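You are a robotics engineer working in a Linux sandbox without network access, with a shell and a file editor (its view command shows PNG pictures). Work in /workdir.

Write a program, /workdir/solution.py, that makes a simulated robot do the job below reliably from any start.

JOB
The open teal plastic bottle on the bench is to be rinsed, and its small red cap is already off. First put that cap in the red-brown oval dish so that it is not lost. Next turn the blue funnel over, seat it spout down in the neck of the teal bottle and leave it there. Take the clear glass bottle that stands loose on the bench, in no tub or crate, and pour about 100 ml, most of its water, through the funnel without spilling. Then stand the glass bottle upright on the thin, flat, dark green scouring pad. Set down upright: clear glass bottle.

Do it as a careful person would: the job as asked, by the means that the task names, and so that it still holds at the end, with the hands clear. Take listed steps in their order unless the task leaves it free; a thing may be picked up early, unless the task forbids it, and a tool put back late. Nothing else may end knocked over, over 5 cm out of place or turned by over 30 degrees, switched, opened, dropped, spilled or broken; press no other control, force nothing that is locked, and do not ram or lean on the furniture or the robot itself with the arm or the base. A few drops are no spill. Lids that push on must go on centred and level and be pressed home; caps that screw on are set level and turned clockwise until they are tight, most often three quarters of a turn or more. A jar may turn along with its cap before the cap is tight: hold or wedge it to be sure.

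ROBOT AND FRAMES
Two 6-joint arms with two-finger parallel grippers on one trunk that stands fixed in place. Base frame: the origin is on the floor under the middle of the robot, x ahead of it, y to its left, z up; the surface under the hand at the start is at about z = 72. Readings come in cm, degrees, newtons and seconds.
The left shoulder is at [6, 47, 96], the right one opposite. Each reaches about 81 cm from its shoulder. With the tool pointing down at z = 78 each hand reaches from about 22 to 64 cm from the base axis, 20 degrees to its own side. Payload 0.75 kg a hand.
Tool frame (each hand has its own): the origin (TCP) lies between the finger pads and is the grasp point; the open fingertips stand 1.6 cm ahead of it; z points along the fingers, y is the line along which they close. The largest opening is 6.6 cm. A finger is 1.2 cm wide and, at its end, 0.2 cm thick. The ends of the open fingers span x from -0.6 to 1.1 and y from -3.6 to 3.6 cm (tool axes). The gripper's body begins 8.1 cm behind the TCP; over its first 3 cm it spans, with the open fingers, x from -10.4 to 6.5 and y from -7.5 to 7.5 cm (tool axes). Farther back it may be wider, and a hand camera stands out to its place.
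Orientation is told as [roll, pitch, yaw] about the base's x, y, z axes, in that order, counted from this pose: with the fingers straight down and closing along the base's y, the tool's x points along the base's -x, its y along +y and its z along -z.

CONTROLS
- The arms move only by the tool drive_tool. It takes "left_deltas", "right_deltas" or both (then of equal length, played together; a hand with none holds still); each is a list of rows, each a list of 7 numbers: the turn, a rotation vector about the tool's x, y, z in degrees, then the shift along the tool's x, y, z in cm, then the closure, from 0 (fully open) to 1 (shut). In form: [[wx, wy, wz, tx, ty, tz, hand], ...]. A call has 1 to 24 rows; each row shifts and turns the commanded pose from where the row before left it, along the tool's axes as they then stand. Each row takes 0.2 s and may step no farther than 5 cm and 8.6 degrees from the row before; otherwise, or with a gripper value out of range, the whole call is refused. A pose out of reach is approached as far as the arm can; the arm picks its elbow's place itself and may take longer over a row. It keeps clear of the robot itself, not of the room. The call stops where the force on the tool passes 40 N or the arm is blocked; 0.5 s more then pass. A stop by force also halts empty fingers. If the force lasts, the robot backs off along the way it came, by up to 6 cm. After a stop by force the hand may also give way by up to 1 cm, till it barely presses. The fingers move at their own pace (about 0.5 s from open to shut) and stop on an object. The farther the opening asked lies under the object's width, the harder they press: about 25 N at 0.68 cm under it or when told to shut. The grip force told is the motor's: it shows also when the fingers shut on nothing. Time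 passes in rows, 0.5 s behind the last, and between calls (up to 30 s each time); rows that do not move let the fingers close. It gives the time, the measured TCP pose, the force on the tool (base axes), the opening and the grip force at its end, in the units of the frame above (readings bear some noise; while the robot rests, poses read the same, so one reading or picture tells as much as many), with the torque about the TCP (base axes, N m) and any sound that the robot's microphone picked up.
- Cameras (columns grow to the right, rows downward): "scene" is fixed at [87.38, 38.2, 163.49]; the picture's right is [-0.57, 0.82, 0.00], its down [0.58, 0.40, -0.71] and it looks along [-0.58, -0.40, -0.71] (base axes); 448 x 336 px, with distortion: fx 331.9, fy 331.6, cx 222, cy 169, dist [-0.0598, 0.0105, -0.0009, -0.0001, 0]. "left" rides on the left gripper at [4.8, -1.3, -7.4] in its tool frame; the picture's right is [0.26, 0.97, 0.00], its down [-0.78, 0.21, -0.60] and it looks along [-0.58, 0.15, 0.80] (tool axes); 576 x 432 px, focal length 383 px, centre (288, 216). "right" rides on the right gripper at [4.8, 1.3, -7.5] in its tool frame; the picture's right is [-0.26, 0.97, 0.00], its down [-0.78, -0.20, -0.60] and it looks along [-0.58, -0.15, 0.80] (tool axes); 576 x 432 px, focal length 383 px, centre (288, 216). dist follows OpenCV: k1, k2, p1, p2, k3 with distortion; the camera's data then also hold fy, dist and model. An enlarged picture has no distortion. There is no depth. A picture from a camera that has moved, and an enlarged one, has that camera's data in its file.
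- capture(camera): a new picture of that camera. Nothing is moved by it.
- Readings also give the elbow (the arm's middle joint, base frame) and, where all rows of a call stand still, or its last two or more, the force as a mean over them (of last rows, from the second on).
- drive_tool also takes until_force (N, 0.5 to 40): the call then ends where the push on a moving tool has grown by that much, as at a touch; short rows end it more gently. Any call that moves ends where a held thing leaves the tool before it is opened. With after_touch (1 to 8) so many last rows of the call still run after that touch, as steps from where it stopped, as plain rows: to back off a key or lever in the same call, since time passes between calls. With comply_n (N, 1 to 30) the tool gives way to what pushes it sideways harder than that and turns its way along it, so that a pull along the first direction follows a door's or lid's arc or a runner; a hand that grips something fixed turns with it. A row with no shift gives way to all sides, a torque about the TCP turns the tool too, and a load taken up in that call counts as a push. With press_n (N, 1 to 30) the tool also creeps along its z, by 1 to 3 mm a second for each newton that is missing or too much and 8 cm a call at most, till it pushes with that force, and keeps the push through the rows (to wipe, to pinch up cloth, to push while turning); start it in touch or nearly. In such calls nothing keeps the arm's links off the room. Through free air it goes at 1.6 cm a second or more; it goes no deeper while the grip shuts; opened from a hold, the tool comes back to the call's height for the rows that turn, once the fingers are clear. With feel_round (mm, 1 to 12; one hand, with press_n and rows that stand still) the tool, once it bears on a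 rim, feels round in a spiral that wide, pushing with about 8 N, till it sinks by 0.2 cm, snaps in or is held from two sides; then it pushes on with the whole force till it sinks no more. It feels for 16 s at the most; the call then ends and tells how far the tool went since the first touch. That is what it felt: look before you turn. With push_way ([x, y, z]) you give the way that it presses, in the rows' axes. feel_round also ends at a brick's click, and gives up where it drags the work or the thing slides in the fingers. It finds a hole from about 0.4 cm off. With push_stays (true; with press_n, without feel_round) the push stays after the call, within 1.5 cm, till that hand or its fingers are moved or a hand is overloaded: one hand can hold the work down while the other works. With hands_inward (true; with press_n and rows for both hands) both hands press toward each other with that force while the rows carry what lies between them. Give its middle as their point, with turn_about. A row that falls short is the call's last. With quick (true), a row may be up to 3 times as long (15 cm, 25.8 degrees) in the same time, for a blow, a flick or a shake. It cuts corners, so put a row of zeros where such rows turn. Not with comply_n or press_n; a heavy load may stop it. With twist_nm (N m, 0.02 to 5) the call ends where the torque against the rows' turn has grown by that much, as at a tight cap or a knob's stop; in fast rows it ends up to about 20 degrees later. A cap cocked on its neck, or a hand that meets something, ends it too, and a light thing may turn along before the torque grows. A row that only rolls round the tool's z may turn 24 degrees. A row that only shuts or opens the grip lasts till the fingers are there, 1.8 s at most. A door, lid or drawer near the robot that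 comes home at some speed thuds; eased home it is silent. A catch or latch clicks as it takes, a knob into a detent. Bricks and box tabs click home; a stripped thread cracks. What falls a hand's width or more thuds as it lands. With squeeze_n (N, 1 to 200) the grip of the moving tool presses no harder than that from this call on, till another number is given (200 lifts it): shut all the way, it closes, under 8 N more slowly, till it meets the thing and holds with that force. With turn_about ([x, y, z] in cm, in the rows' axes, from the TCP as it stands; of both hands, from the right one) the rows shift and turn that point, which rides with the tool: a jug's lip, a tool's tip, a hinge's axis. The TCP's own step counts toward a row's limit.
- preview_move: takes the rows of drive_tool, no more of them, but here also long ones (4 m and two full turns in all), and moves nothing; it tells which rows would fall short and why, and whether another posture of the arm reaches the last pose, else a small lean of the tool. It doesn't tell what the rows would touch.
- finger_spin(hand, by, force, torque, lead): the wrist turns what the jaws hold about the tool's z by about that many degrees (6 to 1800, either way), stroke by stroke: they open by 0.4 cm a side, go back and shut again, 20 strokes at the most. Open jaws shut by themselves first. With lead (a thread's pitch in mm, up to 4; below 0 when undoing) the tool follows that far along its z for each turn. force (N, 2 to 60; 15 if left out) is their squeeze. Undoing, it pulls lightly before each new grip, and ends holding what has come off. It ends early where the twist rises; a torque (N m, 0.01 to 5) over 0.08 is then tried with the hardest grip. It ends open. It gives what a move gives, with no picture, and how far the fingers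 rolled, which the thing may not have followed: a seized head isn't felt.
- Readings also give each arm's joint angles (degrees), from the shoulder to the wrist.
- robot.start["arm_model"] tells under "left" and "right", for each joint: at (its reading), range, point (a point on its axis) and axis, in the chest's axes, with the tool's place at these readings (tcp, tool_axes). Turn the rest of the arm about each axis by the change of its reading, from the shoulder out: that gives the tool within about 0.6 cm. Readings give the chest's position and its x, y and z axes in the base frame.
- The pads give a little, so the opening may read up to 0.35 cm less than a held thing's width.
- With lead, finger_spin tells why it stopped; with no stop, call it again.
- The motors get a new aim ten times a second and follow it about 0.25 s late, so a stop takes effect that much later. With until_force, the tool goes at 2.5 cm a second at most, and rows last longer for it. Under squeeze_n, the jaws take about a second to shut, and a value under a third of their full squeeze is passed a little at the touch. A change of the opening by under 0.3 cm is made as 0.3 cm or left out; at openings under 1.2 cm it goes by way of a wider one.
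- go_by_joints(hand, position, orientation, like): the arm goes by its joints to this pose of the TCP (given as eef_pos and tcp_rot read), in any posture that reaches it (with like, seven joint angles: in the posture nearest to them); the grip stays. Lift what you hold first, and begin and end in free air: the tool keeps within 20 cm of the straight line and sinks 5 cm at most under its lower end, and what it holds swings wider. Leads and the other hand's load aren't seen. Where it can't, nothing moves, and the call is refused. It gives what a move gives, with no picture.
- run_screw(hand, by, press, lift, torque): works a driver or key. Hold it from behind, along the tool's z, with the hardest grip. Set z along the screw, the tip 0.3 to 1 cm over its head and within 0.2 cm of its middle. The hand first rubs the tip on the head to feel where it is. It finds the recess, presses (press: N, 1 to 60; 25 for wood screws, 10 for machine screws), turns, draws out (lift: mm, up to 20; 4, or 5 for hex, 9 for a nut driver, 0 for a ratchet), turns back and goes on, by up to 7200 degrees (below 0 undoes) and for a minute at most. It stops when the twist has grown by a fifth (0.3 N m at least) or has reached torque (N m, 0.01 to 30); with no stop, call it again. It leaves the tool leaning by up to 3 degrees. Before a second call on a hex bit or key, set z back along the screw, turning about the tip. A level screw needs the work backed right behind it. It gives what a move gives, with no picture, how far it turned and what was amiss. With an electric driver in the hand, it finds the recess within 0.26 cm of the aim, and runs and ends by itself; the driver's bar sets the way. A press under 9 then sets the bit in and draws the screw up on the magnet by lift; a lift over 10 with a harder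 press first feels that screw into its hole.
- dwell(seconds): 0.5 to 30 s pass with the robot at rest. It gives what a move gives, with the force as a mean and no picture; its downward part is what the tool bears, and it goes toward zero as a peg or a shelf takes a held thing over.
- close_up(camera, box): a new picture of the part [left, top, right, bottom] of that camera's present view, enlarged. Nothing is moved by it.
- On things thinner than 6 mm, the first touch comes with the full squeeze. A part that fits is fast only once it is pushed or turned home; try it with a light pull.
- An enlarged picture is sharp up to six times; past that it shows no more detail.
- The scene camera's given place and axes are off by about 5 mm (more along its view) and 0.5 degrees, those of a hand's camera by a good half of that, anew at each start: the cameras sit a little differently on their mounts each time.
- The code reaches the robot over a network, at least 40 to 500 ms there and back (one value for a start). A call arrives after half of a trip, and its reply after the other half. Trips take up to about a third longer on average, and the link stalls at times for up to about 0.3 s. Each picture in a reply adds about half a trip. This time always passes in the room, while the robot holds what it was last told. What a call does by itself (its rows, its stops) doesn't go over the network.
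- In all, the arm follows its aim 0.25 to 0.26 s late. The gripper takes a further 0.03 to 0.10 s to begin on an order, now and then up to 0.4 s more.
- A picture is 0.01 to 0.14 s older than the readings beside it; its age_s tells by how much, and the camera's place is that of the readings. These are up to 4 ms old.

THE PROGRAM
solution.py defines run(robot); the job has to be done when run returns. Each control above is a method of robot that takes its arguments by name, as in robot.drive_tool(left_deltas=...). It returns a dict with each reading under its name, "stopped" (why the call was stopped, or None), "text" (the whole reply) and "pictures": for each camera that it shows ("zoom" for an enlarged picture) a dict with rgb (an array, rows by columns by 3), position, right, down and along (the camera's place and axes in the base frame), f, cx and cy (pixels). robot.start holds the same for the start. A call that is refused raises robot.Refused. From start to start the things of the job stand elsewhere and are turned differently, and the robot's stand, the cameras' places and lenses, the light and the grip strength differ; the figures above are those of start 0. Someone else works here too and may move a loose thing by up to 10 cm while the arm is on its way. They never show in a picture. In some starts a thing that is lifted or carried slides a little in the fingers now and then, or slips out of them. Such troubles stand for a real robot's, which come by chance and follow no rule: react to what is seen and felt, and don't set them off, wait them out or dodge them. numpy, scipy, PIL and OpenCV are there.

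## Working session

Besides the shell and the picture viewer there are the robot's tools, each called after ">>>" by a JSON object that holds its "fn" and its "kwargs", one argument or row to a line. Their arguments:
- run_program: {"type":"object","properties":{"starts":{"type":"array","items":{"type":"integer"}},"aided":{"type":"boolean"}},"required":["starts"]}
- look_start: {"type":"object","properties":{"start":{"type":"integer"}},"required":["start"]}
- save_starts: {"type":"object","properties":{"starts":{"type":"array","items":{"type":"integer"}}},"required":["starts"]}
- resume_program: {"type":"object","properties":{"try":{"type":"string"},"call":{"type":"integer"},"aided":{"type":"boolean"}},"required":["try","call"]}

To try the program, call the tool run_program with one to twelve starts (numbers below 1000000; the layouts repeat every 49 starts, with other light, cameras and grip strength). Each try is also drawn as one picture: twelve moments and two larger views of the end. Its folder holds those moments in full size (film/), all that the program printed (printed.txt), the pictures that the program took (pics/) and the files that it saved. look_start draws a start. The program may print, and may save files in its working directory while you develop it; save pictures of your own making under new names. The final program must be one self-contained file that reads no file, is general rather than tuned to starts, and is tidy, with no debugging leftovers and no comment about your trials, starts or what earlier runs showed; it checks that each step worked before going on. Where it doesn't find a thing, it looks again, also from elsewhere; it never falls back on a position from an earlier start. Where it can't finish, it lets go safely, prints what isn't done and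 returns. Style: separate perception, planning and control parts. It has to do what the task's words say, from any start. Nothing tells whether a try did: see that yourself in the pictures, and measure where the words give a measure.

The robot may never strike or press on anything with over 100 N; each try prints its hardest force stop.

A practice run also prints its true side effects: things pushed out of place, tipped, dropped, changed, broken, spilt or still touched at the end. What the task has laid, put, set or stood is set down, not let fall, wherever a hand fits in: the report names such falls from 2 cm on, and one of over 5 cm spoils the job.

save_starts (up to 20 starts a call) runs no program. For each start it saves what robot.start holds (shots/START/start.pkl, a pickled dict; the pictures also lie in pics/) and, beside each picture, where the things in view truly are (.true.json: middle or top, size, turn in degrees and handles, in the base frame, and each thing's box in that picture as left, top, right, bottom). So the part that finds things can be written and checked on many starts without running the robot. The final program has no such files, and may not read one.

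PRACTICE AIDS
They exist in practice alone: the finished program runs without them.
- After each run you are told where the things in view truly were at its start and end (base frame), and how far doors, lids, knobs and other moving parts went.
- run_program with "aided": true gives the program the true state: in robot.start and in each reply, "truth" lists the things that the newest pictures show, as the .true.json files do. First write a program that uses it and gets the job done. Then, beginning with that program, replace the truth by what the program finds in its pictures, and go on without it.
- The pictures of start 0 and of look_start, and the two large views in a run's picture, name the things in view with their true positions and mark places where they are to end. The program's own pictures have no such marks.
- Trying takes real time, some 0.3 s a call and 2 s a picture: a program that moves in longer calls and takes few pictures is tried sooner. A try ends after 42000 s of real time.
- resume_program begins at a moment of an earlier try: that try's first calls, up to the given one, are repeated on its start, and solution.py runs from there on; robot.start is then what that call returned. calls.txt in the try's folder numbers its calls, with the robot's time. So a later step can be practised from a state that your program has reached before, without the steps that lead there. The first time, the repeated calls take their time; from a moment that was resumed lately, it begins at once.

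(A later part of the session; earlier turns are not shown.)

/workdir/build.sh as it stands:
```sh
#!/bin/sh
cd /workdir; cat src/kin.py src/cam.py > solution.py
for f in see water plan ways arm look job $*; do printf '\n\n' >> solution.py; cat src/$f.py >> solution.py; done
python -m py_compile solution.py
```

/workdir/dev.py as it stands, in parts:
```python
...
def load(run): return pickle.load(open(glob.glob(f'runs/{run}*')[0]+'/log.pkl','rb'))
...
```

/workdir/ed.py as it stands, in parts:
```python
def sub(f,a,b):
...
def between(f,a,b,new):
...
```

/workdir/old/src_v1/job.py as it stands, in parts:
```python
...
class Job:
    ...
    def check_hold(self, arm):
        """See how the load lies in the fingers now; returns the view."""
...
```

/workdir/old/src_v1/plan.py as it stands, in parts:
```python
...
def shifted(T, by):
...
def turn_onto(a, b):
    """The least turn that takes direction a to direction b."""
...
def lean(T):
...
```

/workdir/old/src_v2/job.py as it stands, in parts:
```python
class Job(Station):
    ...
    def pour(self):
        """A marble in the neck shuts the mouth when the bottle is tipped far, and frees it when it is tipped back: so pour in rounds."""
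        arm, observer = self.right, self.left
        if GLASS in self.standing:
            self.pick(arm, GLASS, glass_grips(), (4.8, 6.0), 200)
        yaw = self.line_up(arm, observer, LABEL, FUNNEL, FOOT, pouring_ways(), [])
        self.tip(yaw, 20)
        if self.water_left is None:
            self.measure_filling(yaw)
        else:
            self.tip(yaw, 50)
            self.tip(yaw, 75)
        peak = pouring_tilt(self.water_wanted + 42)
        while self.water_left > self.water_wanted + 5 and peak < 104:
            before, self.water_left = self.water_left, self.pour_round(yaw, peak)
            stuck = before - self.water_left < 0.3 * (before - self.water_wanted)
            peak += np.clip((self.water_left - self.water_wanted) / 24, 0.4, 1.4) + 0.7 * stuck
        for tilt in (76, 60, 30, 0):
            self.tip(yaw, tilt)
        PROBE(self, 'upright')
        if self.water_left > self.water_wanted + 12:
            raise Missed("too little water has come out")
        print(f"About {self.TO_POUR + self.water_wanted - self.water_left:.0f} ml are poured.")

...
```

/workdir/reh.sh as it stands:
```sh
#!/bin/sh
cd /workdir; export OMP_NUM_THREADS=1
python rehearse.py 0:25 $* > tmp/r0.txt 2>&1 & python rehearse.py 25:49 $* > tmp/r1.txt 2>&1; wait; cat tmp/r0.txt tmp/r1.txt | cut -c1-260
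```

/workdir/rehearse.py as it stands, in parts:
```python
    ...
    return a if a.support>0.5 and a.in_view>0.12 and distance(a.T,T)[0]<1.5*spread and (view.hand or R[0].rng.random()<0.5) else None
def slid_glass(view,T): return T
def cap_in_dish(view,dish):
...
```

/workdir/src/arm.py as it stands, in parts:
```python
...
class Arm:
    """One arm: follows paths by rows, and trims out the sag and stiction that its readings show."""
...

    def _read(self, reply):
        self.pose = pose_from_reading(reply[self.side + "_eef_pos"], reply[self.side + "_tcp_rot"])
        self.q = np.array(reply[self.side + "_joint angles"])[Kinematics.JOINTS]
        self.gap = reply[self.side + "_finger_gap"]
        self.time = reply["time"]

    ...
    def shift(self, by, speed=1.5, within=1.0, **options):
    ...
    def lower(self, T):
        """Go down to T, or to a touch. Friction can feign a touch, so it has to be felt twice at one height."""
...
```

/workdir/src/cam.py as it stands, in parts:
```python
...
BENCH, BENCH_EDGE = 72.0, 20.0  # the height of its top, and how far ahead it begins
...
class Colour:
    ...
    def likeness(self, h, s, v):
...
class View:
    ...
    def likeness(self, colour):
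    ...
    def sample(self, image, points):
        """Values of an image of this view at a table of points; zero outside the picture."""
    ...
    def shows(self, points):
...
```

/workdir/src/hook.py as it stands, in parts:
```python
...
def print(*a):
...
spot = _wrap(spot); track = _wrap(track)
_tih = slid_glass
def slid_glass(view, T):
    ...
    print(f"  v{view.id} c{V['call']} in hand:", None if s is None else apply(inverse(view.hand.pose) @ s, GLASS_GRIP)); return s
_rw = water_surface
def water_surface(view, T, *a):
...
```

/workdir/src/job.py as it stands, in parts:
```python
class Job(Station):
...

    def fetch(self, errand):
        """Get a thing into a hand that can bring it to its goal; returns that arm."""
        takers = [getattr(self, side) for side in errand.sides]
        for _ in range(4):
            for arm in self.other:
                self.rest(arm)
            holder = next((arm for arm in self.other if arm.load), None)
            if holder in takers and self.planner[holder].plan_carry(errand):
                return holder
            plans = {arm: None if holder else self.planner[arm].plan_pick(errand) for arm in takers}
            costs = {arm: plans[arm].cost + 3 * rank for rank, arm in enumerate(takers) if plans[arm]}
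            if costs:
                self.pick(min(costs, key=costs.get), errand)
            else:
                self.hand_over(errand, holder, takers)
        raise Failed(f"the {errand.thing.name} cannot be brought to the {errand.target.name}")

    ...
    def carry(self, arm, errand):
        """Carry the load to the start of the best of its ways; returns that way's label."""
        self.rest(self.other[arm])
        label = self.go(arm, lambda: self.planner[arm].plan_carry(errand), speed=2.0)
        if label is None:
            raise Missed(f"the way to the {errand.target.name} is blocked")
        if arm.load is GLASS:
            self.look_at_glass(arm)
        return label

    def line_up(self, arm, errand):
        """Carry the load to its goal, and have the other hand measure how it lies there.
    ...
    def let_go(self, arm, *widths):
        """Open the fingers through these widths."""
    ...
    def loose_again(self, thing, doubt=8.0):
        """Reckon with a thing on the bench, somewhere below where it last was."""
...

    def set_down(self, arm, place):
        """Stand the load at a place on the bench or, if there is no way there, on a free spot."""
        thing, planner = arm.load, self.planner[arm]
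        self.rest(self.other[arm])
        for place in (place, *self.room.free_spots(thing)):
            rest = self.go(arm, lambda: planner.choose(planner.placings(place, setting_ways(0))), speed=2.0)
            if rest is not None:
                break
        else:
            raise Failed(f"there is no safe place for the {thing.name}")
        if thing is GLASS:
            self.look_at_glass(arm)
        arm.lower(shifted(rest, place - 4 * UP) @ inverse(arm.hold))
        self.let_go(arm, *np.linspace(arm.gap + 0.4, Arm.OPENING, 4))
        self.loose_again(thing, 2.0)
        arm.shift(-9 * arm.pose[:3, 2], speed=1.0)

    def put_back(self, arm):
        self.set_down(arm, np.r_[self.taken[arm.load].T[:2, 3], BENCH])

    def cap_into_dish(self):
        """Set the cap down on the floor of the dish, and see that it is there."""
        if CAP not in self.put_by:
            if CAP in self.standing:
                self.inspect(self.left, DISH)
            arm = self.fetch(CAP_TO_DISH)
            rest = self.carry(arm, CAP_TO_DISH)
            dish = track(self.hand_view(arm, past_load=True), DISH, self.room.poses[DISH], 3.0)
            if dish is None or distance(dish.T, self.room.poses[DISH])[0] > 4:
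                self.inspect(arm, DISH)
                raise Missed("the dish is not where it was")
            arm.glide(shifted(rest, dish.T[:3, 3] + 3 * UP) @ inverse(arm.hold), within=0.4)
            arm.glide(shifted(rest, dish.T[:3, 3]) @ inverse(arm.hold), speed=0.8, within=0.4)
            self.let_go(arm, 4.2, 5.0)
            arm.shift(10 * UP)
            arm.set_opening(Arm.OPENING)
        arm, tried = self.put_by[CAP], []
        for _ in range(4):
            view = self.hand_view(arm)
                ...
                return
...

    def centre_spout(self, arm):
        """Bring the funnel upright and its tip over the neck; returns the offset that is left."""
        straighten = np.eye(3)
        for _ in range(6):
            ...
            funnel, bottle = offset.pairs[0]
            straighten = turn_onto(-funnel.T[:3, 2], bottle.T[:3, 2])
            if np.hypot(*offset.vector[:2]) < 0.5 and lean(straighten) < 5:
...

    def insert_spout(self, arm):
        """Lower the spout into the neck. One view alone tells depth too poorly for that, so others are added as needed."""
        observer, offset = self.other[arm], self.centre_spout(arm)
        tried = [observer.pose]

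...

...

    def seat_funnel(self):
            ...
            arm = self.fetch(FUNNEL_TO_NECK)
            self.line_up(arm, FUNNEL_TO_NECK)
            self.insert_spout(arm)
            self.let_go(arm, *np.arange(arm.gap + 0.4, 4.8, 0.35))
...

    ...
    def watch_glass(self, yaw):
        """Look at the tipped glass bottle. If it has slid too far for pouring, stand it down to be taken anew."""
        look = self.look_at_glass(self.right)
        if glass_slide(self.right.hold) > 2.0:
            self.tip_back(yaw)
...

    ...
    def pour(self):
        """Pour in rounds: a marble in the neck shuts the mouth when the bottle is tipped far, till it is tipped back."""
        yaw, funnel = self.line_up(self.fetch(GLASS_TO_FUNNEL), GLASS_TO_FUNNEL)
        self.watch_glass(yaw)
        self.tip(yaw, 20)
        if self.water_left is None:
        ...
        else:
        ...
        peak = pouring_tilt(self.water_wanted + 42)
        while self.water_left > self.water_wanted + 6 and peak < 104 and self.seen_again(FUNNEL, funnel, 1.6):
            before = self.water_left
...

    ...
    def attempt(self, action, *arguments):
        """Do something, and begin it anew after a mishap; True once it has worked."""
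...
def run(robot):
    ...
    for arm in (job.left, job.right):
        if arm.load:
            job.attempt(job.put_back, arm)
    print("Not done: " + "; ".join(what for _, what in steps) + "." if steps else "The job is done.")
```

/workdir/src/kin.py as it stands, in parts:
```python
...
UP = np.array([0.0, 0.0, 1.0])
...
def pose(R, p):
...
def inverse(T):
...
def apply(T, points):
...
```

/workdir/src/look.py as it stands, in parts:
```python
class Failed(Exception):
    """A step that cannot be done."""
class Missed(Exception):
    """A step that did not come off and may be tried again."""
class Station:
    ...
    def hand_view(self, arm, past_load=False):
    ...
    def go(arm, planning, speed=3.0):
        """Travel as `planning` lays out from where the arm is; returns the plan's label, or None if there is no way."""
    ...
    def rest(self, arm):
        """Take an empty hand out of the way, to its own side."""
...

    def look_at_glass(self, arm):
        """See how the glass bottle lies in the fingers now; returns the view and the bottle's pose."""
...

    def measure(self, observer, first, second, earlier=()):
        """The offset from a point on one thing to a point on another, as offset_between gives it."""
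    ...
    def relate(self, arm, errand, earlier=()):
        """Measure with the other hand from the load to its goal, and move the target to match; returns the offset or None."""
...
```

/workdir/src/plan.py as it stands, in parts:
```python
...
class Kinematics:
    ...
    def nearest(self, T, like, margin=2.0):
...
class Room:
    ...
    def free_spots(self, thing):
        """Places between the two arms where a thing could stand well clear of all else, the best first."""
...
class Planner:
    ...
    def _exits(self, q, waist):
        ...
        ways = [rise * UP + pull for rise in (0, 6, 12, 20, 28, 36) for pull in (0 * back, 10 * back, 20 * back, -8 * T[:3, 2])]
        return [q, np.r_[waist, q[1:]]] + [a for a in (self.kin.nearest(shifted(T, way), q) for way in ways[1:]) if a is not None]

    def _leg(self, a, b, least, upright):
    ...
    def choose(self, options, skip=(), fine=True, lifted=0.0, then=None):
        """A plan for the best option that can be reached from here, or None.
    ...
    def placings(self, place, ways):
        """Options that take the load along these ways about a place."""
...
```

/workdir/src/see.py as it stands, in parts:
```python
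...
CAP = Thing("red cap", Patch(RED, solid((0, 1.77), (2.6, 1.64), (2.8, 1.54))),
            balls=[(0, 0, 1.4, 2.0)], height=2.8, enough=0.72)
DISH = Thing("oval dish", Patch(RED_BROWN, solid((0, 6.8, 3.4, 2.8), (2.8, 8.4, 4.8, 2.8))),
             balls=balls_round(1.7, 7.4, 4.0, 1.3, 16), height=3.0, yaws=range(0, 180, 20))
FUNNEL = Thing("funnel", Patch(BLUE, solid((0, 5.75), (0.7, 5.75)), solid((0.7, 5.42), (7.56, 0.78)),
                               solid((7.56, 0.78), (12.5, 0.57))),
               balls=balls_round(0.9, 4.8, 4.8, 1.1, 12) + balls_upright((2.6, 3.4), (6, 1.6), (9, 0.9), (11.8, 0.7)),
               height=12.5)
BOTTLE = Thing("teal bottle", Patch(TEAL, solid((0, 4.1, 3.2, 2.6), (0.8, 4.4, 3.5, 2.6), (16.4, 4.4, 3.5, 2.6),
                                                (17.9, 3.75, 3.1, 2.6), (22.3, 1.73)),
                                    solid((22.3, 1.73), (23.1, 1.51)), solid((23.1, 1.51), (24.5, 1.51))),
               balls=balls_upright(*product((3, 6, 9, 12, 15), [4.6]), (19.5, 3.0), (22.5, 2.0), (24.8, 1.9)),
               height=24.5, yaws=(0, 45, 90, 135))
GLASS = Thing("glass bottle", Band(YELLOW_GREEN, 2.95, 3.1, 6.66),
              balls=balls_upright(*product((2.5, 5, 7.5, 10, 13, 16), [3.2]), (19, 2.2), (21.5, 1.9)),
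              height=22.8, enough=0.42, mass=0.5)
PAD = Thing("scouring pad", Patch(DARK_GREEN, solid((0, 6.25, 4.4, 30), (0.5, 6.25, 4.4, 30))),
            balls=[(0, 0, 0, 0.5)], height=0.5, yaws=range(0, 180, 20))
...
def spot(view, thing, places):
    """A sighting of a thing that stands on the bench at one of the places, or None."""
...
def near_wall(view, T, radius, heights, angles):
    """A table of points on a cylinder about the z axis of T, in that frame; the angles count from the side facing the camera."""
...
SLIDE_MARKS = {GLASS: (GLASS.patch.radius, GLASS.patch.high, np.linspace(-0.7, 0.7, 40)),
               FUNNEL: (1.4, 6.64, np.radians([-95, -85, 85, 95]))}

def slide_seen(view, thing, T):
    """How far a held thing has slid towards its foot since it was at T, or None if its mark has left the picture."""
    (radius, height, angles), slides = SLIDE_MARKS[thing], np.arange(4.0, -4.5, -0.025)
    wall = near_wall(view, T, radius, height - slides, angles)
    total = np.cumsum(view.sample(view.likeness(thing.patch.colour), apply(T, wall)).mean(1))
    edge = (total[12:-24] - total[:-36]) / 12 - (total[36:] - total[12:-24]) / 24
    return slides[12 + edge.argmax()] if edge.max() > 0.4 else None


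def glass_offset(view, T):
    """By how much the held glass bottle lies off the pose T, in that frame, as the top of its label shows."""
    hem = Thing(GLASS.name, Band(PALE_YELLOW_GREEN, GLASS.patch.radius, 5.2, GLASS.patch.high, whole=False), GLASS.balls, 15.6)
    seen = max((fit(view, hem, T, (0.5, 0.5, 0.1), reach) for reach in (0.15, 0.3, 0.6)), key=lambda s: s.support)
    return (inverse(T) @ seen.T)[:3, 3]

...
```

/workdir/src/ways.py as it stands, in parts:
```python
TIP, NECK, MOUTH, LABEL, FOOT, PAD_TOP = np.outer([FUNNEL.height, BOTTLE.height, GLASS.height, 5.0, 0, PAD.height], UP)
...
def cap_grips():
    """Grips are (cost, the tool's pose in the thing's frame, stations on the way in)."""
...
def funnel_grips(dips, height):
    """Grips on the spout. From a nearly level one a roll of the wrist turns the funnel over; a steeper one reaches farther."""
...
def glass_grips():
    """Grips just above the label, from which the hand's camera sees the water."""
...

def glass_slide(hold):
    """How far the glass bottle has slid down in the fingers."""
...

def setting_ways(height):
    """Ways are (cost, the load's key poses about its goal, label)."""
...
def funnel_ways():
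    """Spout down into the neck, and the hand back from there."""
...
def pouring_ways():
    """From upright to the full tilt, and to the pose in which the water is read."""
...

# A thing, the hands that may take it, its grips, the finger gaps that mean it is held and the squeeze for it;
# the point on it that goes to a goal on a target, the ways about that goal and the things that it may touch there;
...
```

```bash
cd /workdir && python - <<'E'
from ed import *
# perception
between('see.py','def slide_seen(','def glass_offset(','''def slide_seen(view, thing, T):
    """How far a held thing has slid towards its foot since it was at T, or None if its mark has left the picture."""
    if thing not in SLIDE_MARKS:
        return 0.0
    (radius, height, angles), slides = SLIDE_MARKS[thing], np.arange(4.0, -4.5, -0.025)
    wall = near_wall(view, T, radius, height - slides, angles)
    total = np.cumsum(view.sample(view.likeness(thing.patch.colour), apply(T, wall)).mean(1))
    inside, outside = (total[12:-24] - total[:-36]) / 12, (total[36:] - total[12:-24]) / 24
    if (inside - outside).max() > 0.4:
        return slides[12 + (inside - outside).argmax()]
    return None if inside.max() < 0.4 else 0.0


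''')
# planning
between('ways.py','def glass_slide(','def setting_ways(','')
between('ways.py','# A thing, the hands that may take it',None,'''# A thing, the hands that may take it, its grips and how high up it may come to be held; the finger gaps that mean it is held
# and the squeeze for it; the point on it that goes to a goal on a target, the ways about that goal and the things that it may
# touch there; the mass that has to be raised on those ways, and further grips that serve only to fetch it nearer.
Errand = namedtuple("Errand", "thing sides grips highest widths squeeze point target goal ways skip lifted far_grips",
                    defaults=[0.0, []])
CAP_TO_DISH = Errand(CAP, ("left", "right"), cap_grips(), np.inf, (3.0, 3.9), 12, FOOT, DISH, FOOT, setting_ways(0.9), [DISH])
FUNNEL_TO_NECK = Errand(FUNNEL, ("left", "right"), funnel_grips((6, 10), 8.7), 9.7, (1.0, 2.4), 200,
                        TIP, BOTTLE, NECK, funnel_ways(), [BOTTLE], far_grips=funnel_grips((22,), 10.2))
GLASS_TO_FUNNEL = Errand(GLASS, ("right",), glass_grips(), 9.8, (4.8, 6.0), 200,
                         LABEL, FUNNEL, FOOT, pouring_ways(), [], GLASS.mass)
GLASS_TO_PAD = Errand(GLASS, ("right", "left"), glass_grips(), 12.0, (4.8, 6.0), 200, FOOT, PAD, PAD_TOP, None, [PAD])
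''')
sub('plan.py','''        return [q, np.r_[waist, q[1:]]] + [a for a in (self.kin.nearest(shifted(T, way), q) for way in ways[1:]) if a is not None]
''','''        postures = [self.kin.nearest(shifted(T, way), q) for way in ways[1:]]
        return [q, np.r_[waist, q[1:]]] + [a for a in postures if a is not None and abs(a[0] - q[0]) < 50]
''')
# control
sub('arm.py','''    def _read(self, reply):''','''    @property
    def grip_height(self):
        """How far above its foot the load is held."""
        return inverse(self.hold)[2, 3]

    def _read(self, reply):''')
between('look.py','    def look_at_glass(','    def measure(','''    def look_at_load(self, arm):
        """See how the load lies in the fingers now; returns the view and the load's pose."""
        view = self.hand_view(arm)
        slide = slide_seen(view, arm.load, arm.pose @ arm.hold)
        if slide is None:  # it has slid far, and as far as its neck if the fingers have closed further
            slide = (16.0 if arm.gap < arm.width - 0.8 else 11.0) - arm.grip_height
        arm.hold = arm.hold @ pose(np.eye(3), -slide * UP)
        return view, arm.pose @ arm.hold

''')
sub('job.py','''            holder = next((arm for arm in self.other if arm.load), None)
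            if holder in takers''','''            holder = next((arm for arm in self.other if arm.load), None)
            if holder:
                self.check_hold(holder, errand)
            if holder in takers''')
sub('job.py','''    def fetch(self, errand):''','''    def check_hold(self, arm, errand):
        """Look at the load, and if it has slid too far for its errand, stand it down to be taken anew."""
        self.look_at_load(arm)
        if arm.grip_height > errand.highest:
            self.put_back(arm)
            raise Missed(f"the {errand.thing.name} has slid in the fingers")

    def fetch(self, errand):''')
sub('job.py','''        if arm.load is GLASS:
            self.look_at_glass(arm)
        return label''','''        self.check_hold(arm, errand)
        return label''')
between('job.py','    def set_down(','    def cap_into_dish(','''    def set_down(self, arm, place):
        """Stand the load at a place on the bench or, if there is no way there, on a free spot."""
        thing, planner = arm.load, self.planner[arm]
        self.rest(self.other[arm])
        _, T = self.look_at_load(arm)
        if lean(T) > 10 or np.linalg.norm((T[:3, 3] - place) * [1, 1, 0.15]) > 3:
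            for place in (place, *self.room.free_spots(thing)):
                if self.go(arm, lambda: planner.choose(planner.placings(place, setting_ways(0))), speed=2.0) is not None:
                    break
            else:
                raise Failed(f"there is no safe place for the {thing.name}")
            _, T = self.look_at_load(arm)
        arm.lower(pose(turn_onto(T[:3, 2], UP) @ T[:3, :3], place - 4 * UP) @ inverse(arm.hold))
        self.let_go(arm, *np.linspace(arm.gap + 0.4, Arm.OPENING, 4))
        self.loose_again(thing, 2.0)
        arm.shift(-9 * arm.pose[:3, 2], speed=1.0)

    def put_back(self, arm):
        """Stand the load, if there is one, where it was taken from."""
        if arm.load:
            self.set_down(arm, np.r_[self.taken[arm.load].T[:2, 3], BENCH])

''')
sub('job.py','''    def centre_spout(self, arm):
        """Bring the funnel upright and its tip over the neck; returns the offset that is left."""
''','''    def centre_spout(self, arm, untouched):
        """Bring the funnel upright and its tip over the neck; returns the offset that is left.

        `untouched` is a sighting of the teal bottle from before, against which any tilt of it shows."""
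''')
sub('job.py','''            straighten = turn_onto(-funnel.T''','''            if bottle.view.hand and untouched.view.hand and lean(inverse(untouched.T) @ bottle.T) > 2.7:
                arm.shift(5 * UP, speed=0.8)
                self.put_back(arm)
                raise Missed("the teal bottle has been touched")
            straighten = turn_onto(-funnel.T''')
sub('job.py','def insert_spout(self, arm):','def insert_spout(self, arm, untouched):')
sub('job.py','self.centre_spout(arm)','self.centre_spout(arm, untouched)')
sub('job.py','''            self.line_up(arm, FUNNEL_TO_NECK)
            self.insert_spout(arm)''','''            _, bottle = self.line_up(arm, FUNNEL_TO_NECK)
            self.insert_spout(arm, bottle)''')
sub('job.py','''        look = self.look_at_glass(self.right)
        if glass_slide(self.right.hold) > 2.0:''','''        look = self.look_at_load(self.right)
        if self.right.grip_height > GLASS_TO_FUNNEL.highest:''')
sub('job.py','''GLASS_TO_FUNNEL), GLASS_TO_FUNNEL)
        self.watch_glass(yaw)
''','''GLASS_TO_FUNNEL), GLASS_TO_FUNNEL)
''')
sub('job.py','''            self.look_at_glass(arm)
            self.relate(arm, errand)''','''            self.look_at_load(arm)
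            self.relate(arm, errand)''')
sub('job.py','''        if arm.load:
            job.attempt(job.put_back, arm)''','''        job.attempt(job.put_back, arm)''')
sub('job.py','self.water_wanted + 6 and','self.water_wanted + 5 and')
between('hook.py','_tih = slid_glass','_rw = water_surface','''_tih = slide_seen
def slide_seen(view, thing, T):
    s = _tih(view, thing, T); V = _VIEWS[view.id]; V['seen'].append(('hand', thing.name, None if s is None else T @ pose(np.eye(3), -s * UP), 1, T))
    print(f"  v{view.id} c{V['call']} in hand {thing.name}: height {view.hand.grip_height:.2f} slide", s if s is None else round(s, 2), 'gap', view.hand.gap); return s
''')
E
sed -i 's/^def slid_glass(view,T): return T/def slide_seen(view,thing,T): return 0.0/' rehearse.py; grep -n "look_at_glass\|slid_glass\|glass_slide" src/{kin,cam,see,water,plan,ways,arm,look,job,hook}.py; ./build.sh hook; ./reh.sh q
```

```text
11 ok  361s llr  LIFT 12.4 r:tip (13)
16 ok  352s llr  LIFT 11.3 r:tip (15)
bad 0
29 ok  374s llr  things -0.3 r:back_away (15)
32 ok  361s llr  things 1.0 r:stand_glass (13)
45 ok  380s llr  LIFT 11.6 r:tip (15)
bad 0
```

```bash
cd /workdir && ./reh.sh q move seed=11; mkdir -p old/v7 && cp src/*.py old/v7/
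```

```text
Still running in the background as job /tmp/bash_jobs.1000/fba52177dfb1 (pid 3234).
```

```bash
cd /workdir; cat /tmp/bash_jobs.1000/fba52177dfb1/stdout; cat /tmp/bash_jobs.1000/fba52177dfb1/rc; cat tmp/r0.txt tmp/r1.txt | cut -c1-260; ps aux | grep rehearse | head; ls old
```

```text
 6 ok  400s llmr  LIFT 11.2 r:line_up/glass ('moved', 'scouring pad', 118, [-5.6, -6.8]) (12)
 7 ok  397s mllr   Trying again: the dish is not where it was. ('moved', 'oval dish', 12, [5.2, 0.2]) (11)
11 ok  358s llmr  LIFT 12.3 r:tip ('moved', 'glass bottle', 73, [8.6, -3.2]) (10)
13 ok  367s mllr  LIFT 11.2 r:line_up/glass ('moved', 'red cap', 4, [9.5, -1.9]) (11)
14 ok  411s mllr   Trying again: the dish is not where it was. ('moved', 'oval dish', 15, [3.2, 3.8]) (13)
16 ok  354s mllr  LIFT 11.3 r:tip ('moved', 'oval dish', 3, [-7.5, 0.6]) (11)
18 ok  373s mllr   Trying again: the dish is not where it was. ('moved', 'oval dish', 12, [-2.8, 8.7]) (11)
20 ok  378s mllr   Trying again: the dish is not where it was. ('moved', 'oval dish', 17, [8.0, 5.6]) (13)
24 ok  409s mllr   Trying again: the dish is not where it was. ('moved', 'oval dish', 18, [-3.0, 3.9]) (16)
bad 0
25 ok  386s mllr   Trying again: the dish is not where it was. ('moved', 'oval dish', 15, [4.0, 4.2]) (13)
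27 ok  378s mllr   Trying again: the dish is not where it was. ('moved', 'oval dish', 15, [4.0, -1.1]) (14)
30 ok  379s llmr  things -0.3 r:stand_glass; LIFT 11.2 r:line_up/glass ('moved', 'scouring pad', 166, [-5.1, 5.1]) (11)
32 ok  360s mllr  things 0.9 r:stand_glass ('moved', 'funnel', 21, [-3.1, -4.3]) (9)
33 ok  364s mllr   Trying again: the dish is not where it was. ('moved', 'oval dish', 18, [8.4, -3.0]) (10)
34 ok  366s mllr   Trying again: the dish is not where it was. ('moved', 'oval dish', 17, [-6.0, -2.0]) (10)
39 ok  476s llrmr  LIFT 12.1 r:pick/glass Trying again: the glass bottle cannot be seen standing on the pad. ('moved', 'glass bottle', 194, [1.7, 9.0]) (15)
40 BAD 420s lmlrr   Trying again: there is no way to bring the glass bottle to the scouring pad. Trying again: there is no way to bring the glass bottle to the scouring pad. Trying again: there is no way to bring the glass bottle to the scouring pad. ('moved',
43 ok  372s mllr   Trying again: the dish is not where it was. ('moved', 'oval dish', 8, [5.2, -1.5]) (14)
45 ok  395s lmlr  LIFT 12.4 r:tip ('moved', 'teal bottle', 37, [7.2, -3.1]) (16)
47 ok  365s mllr   Trying again: the dish is not where it was. ('moved', 'oval dish', 8, [-4.0, 3.2]) (16)
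bad 1
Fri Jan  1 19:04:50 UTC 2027
0
 6 ok  400s llmr  LIFT 11.2 r:line_up/glass ('moved', 'scouring pad', 118, [-5.6, -6.8]) (12)
 7 ok  397s mllr   Trying again: the dish is not where it was. ('moved', 'oval dish', 12, [5.2, 0.2]) (11)
11 ok  358s llmr  LIFT 12.3 r:tip ('moved', 'glass bottle', 73, [8.6, -3.2]) (10)
13 ok  367s mllr  LIFT 11.2 r:line_up/glass ('moved', 'red cap', 4, [9.5, -1.9]) (11)
14 ok  411s mllr   Trying again: the dish is not where it was. ('moved', 'oval dish', 15, [3.2, 3.8]) (13)
16 ok  354s mllr  LIFT 11.3 r:tip ('moved', 'oval dish', 3, [-7.5, 0.6]) (11)
18 ok  373s mllr   Trying again: the dish is not where it was. ('moved', 'oval dish', 12, [-2.8, 8.7]) (11)
20 ok  378s mllr   Trying again: the dish is not where it was. ('moved', 'oval dish', 17, [8.0, 5.6]) (13)
24 ok  409s mllr   Trying again: the dish is not where it was. ('moved', 'oval dish', 18, [-3.0, 3.9]) (16)
bad 0
25 ok  386s mllr   Trying again: the dish is not where it was. ('moved', 'oval dish', 15, [4.0, 4.2]) (13)
27 ok  378s mllr   Trying again: the dish is not where it was. ('moved', 'oval dish', 15, [4.0, -1.1]) (14)
30 ok  379s llmr  things -0.3 r:stand_glass; LIFT 11.2 r:line_up/glass ('moved', 'scouring pad', 166, [-5.1, 5.1]) (11)
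32 ok  360s mllr  things 0.9 r:stand_glass ('moved', 'funnel', 21, [-3.1, -4.3]) (9)
33 ok  364s mllr   Trying again: the dish is not where it was. ('moved', 'oval dish', 18, [8.4, -3.0]) (10)
34 ok  366s mllr   Trying again: the dish is not where it was. ('moved', 'oval dish', 17, [-6.0, -2.0]) (10)
39 ok  476s llrmr  LIFT 12.1 r:pick/glass Trying again: the glass bottle cannot be seen standing on the pad. ('moved', 'glass bottle', 194, [1.7, 9.0]) (15)
40 BAD 420s lmlrr   Trying again: there is no way to bring the glass bottle to the scouring pad. Trying again: there is no way to bring the glass bottle to the scouring pad. Trying again: there is no way to bring the glass bottle to the scouring pad. ('moved',
43 ok  372s mllr   Trying again: the dish is not where it was. ('moved', 'oval dish', 8, [5.2, -1.5]) (14)
45 ok  395s lmlr  LIFT 12.4 r:tip ('moved', 'teal bottle', 37, [7.2, -3.1]) (16)
47 ok  365s mllr   Trying again: the dish is not where it was. ('moved', 'oval dish', 8, [-4.0, 3.2]) (16)
bad 1
agent     3380  0.0  0.0   4320  2640 ?        S    19:19   0:00 grep rehearse
src_v1
src_v2
v4
v5
v6
v7
```

```bash
cd /workdir && python rehearse.py 40 v move seed=11 | tail -45 | cut -c1-420; python - <<'E'
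import pickle,numpy as np
L=pickle.load(open('/workdir/tmp/lay2.pkl','rb'))[40]
for k,T in L.items(): print(k,T[:2,3].round(1),np.degrees(np.arctan2(T[1,0],T[0,0])).round())
E
```

```text
  plan right None
  plan left None
  plan right 9.2 [ 58.  39.  92.  76. -44. -51.] [10.1 46.   8.3 15.  26.8]
  plan right None
  plan left None
  plan right 9.3 [ 53.  44.  82.  66. -30. -52.] [10.  46.   8.3 18.4 22.8]
  plan right None
  plan left None
  plan right 9.5 [ 62.  29. 113.  24. -34. -15.] [16.  43.   8.3 10.6 38.3]
  plan right None
  plan left None
  plan right 9.4 [ 62.  45.  79.  64. -27. -52.] [15.4 37.   8.3 14.2 30.6]
  plan right None
  plan left None
  plan right 9.5 [  42.   28.  114.  119.   46. -146.] [ 9.4 46.   8.3 13.5 35.4]
  plan right None
  plan left None
  plan right 9.3 [ 66.  43.  85.  65. -32. -49.] [14.5 36.2  8.3 11.5 33.2]
  plan right None
  plan left None
  plan right 9.5 [ 64.  33. 104.  31. -31. -22.] [17.8 39.4  8.3 10.6 38.3]
  plan right None
  plan left None
  plan right 10.0 [ 56.  50.  70.  78. -31. -64.] [13.6 43.   8.3 18.1 22.8]
  plan right None
  plan left None
  plan right 10.2 [ 58.  49.  72.  66. -23. -56.] [16.5 38.2  8.3 16.8 26.6]
  plan right None
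  plan left None
  plan right 9.2 [ 65.  30. 111.  73. -52. -40.] [11.  46.   8.3 10.  34.8]
  plan right None
  plan left None
  plan right 9.5 [ 67.  38.  95.  41. -28. -31.] [14.3 35.7  8.3 10.6 34.8]
  plan right None
  plan left None
  plan right 12.6 [ 55.  53.  64.  72. -18. -65.] [14.5 39.7  8.3 18.9 22.6]
  plan right None
  plan left None
Trying again: there is no way to bring the glass bottle to the scouring pad.
[398s c211] set_down right 
[398s c211] rest left
  plan right 9.2 [ 64.  28. 115. 110. -80. -37.] [ 7.4 46.   8.3  9.8 36. ]
Not done: stand the glass bottle on the pad.
40 BAD 420s lmlrr   Trying again: there is no way to bring the glass bottle to the scouring pad. Trying again: there is no way to bring the glass bottle to the scouring pad. Trying again: there is no way to bring the glass bottle to the scouring pad. ('moved', 'teal bottle', 54, [-1.0, -5.8]) (437)
bad 1
teal bottle [ 53.  -17.6] 25.0
glass bottle [ 36.7 -24. ] 0.0
funnel [59.8  5.6] 3.0
oval dish [36.8 28.1] 10.0
red cap [36.9  1. ] 1.0
scouring pad [ 66.1 -17.8] 82.0
```

>>> {"fn": "run_program", "kwargs": {
  "starts": [276,286,288,289,291,292,293,285]
}}

```text
start 276: the program ran to its end; ended at 410 s after 240 calls; force stops 0; side effects: none; picture: runs/044_start276/film.png
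truly, at the start (base frame, cm): lid middle [37.0, 5.0, 73.4], turned -90.0 degrees; soap dish middle [31.7, 28.4, 73.5], turned 108.0 degrees; funnel middle [51.3, 26.3, 78.2], turned 175.0 degrees; thick bleach bottle middle [54.3, -5.8, 85.1], turned 52.0 degrees; dirty bottle middle [29.6, -30.8, 83.4], turned 16.0 degrees; scouring pad middle [66.1, -13.7, 72.3], its own corners [[62.5, -6.5, 72.3], [60.7, -18.9, 72.3], [69.4, -20.7, 72.5], [71.1, -8.3, 72.3]], 100% lying open
truly, at the end (base frame, cm): 
About 98 ml are poured.
The job is done.

start 286: the program ran to its end; ended at 420 s after 246 calls; force stops 0; side effects: none; picture: runs/044_start286/film.png
truly, at the start (base frame, cm): lid middle [27.0, 10.0, 73.4], turned -90.0 degrees; soap dish middle [24.4, 32.4, 73.5], turned -96.0 degrees; funnel middle [42.9, 24.2, 78.2], turned 99.0 degrees; thick bleach bottle middle [36.4, -14.7, 85.1], turned -143.0 degrees; dirty bottle middle [40.8, -34.4, 83.4], turned 110.0 degrees; scouring pad middle [56.1, -8.7, 72.3], its own corners [[52.5, -1.5, 72.3], [50.7, -13.9, 72.3], [59.4, -15.7, 72.5], [61.1, -3.3, 72.3]], 100% lying open
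truly, at the end (base frame, cm): 
About 99 ml are poured.
The job is done.

start 288: the program ran to its end; ended at 686 s after 374 calls; force stops 0; side effects: none; picture: runs/044_start288/film.png
truly, at the start (base frame, cm): 
truly, at the end (base frame, cm): 
Trying again: the funnel's spout has not gone into the neck.
Trying again: the teal bottle has been touched.
Trying again: there is no way to take the funnel to the teal bottle.
Trying again: the glass bottle has slid in the fingers.
About 96 ml are poured.
The job is done.

start 289: the program ran to its end; ended at 378 s after 226 calls; force stops 0; side effects: none; picture: runs/044_start289/film.png
truly, at the start (base frame, cm): 
truly, at the end (base frame, cm): 
About 102 ml are poured.
The job is done.

start 291: the program ran to its end; ended at 393 s after 236 calls; force stops 0; side effects: none; picture: runs/044_start291/film.png
truly, at the start (base frame, cm): 
truly, at the end (base frame, cm): 
About 100 ml are poured.
The job is done.

start 292: the program ran to its end; ended at 517 s after 297 calls; force stops 0; side effects: none; picture: runs/044_start292/film.png
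truly, at the start (base frame, cm): 
truly, at the end (base frame, cm): 
Trying again: the funnel has slid in the fingers.
About 98 ml are poured.
The job is done.

start 293: the program ran to its end; ended at 385 s after 238 calls; force stops 0; side effects: none; picture: runs/044_start293/film.png
truly, at the start (base frame, cm): 
truly, at the end (base frame, cm): 
About 96 ml are poured.
The job is done.

start 285: the program ran to its end; ended at 421 s after 258 calls; force stops 0; side effects: none; picture: runs/044_start285/film.png
truly, at the start (base frame, cm): 
truly, at the end (base frame, cm): 
About 99 ml are poured.
The job is done.
```

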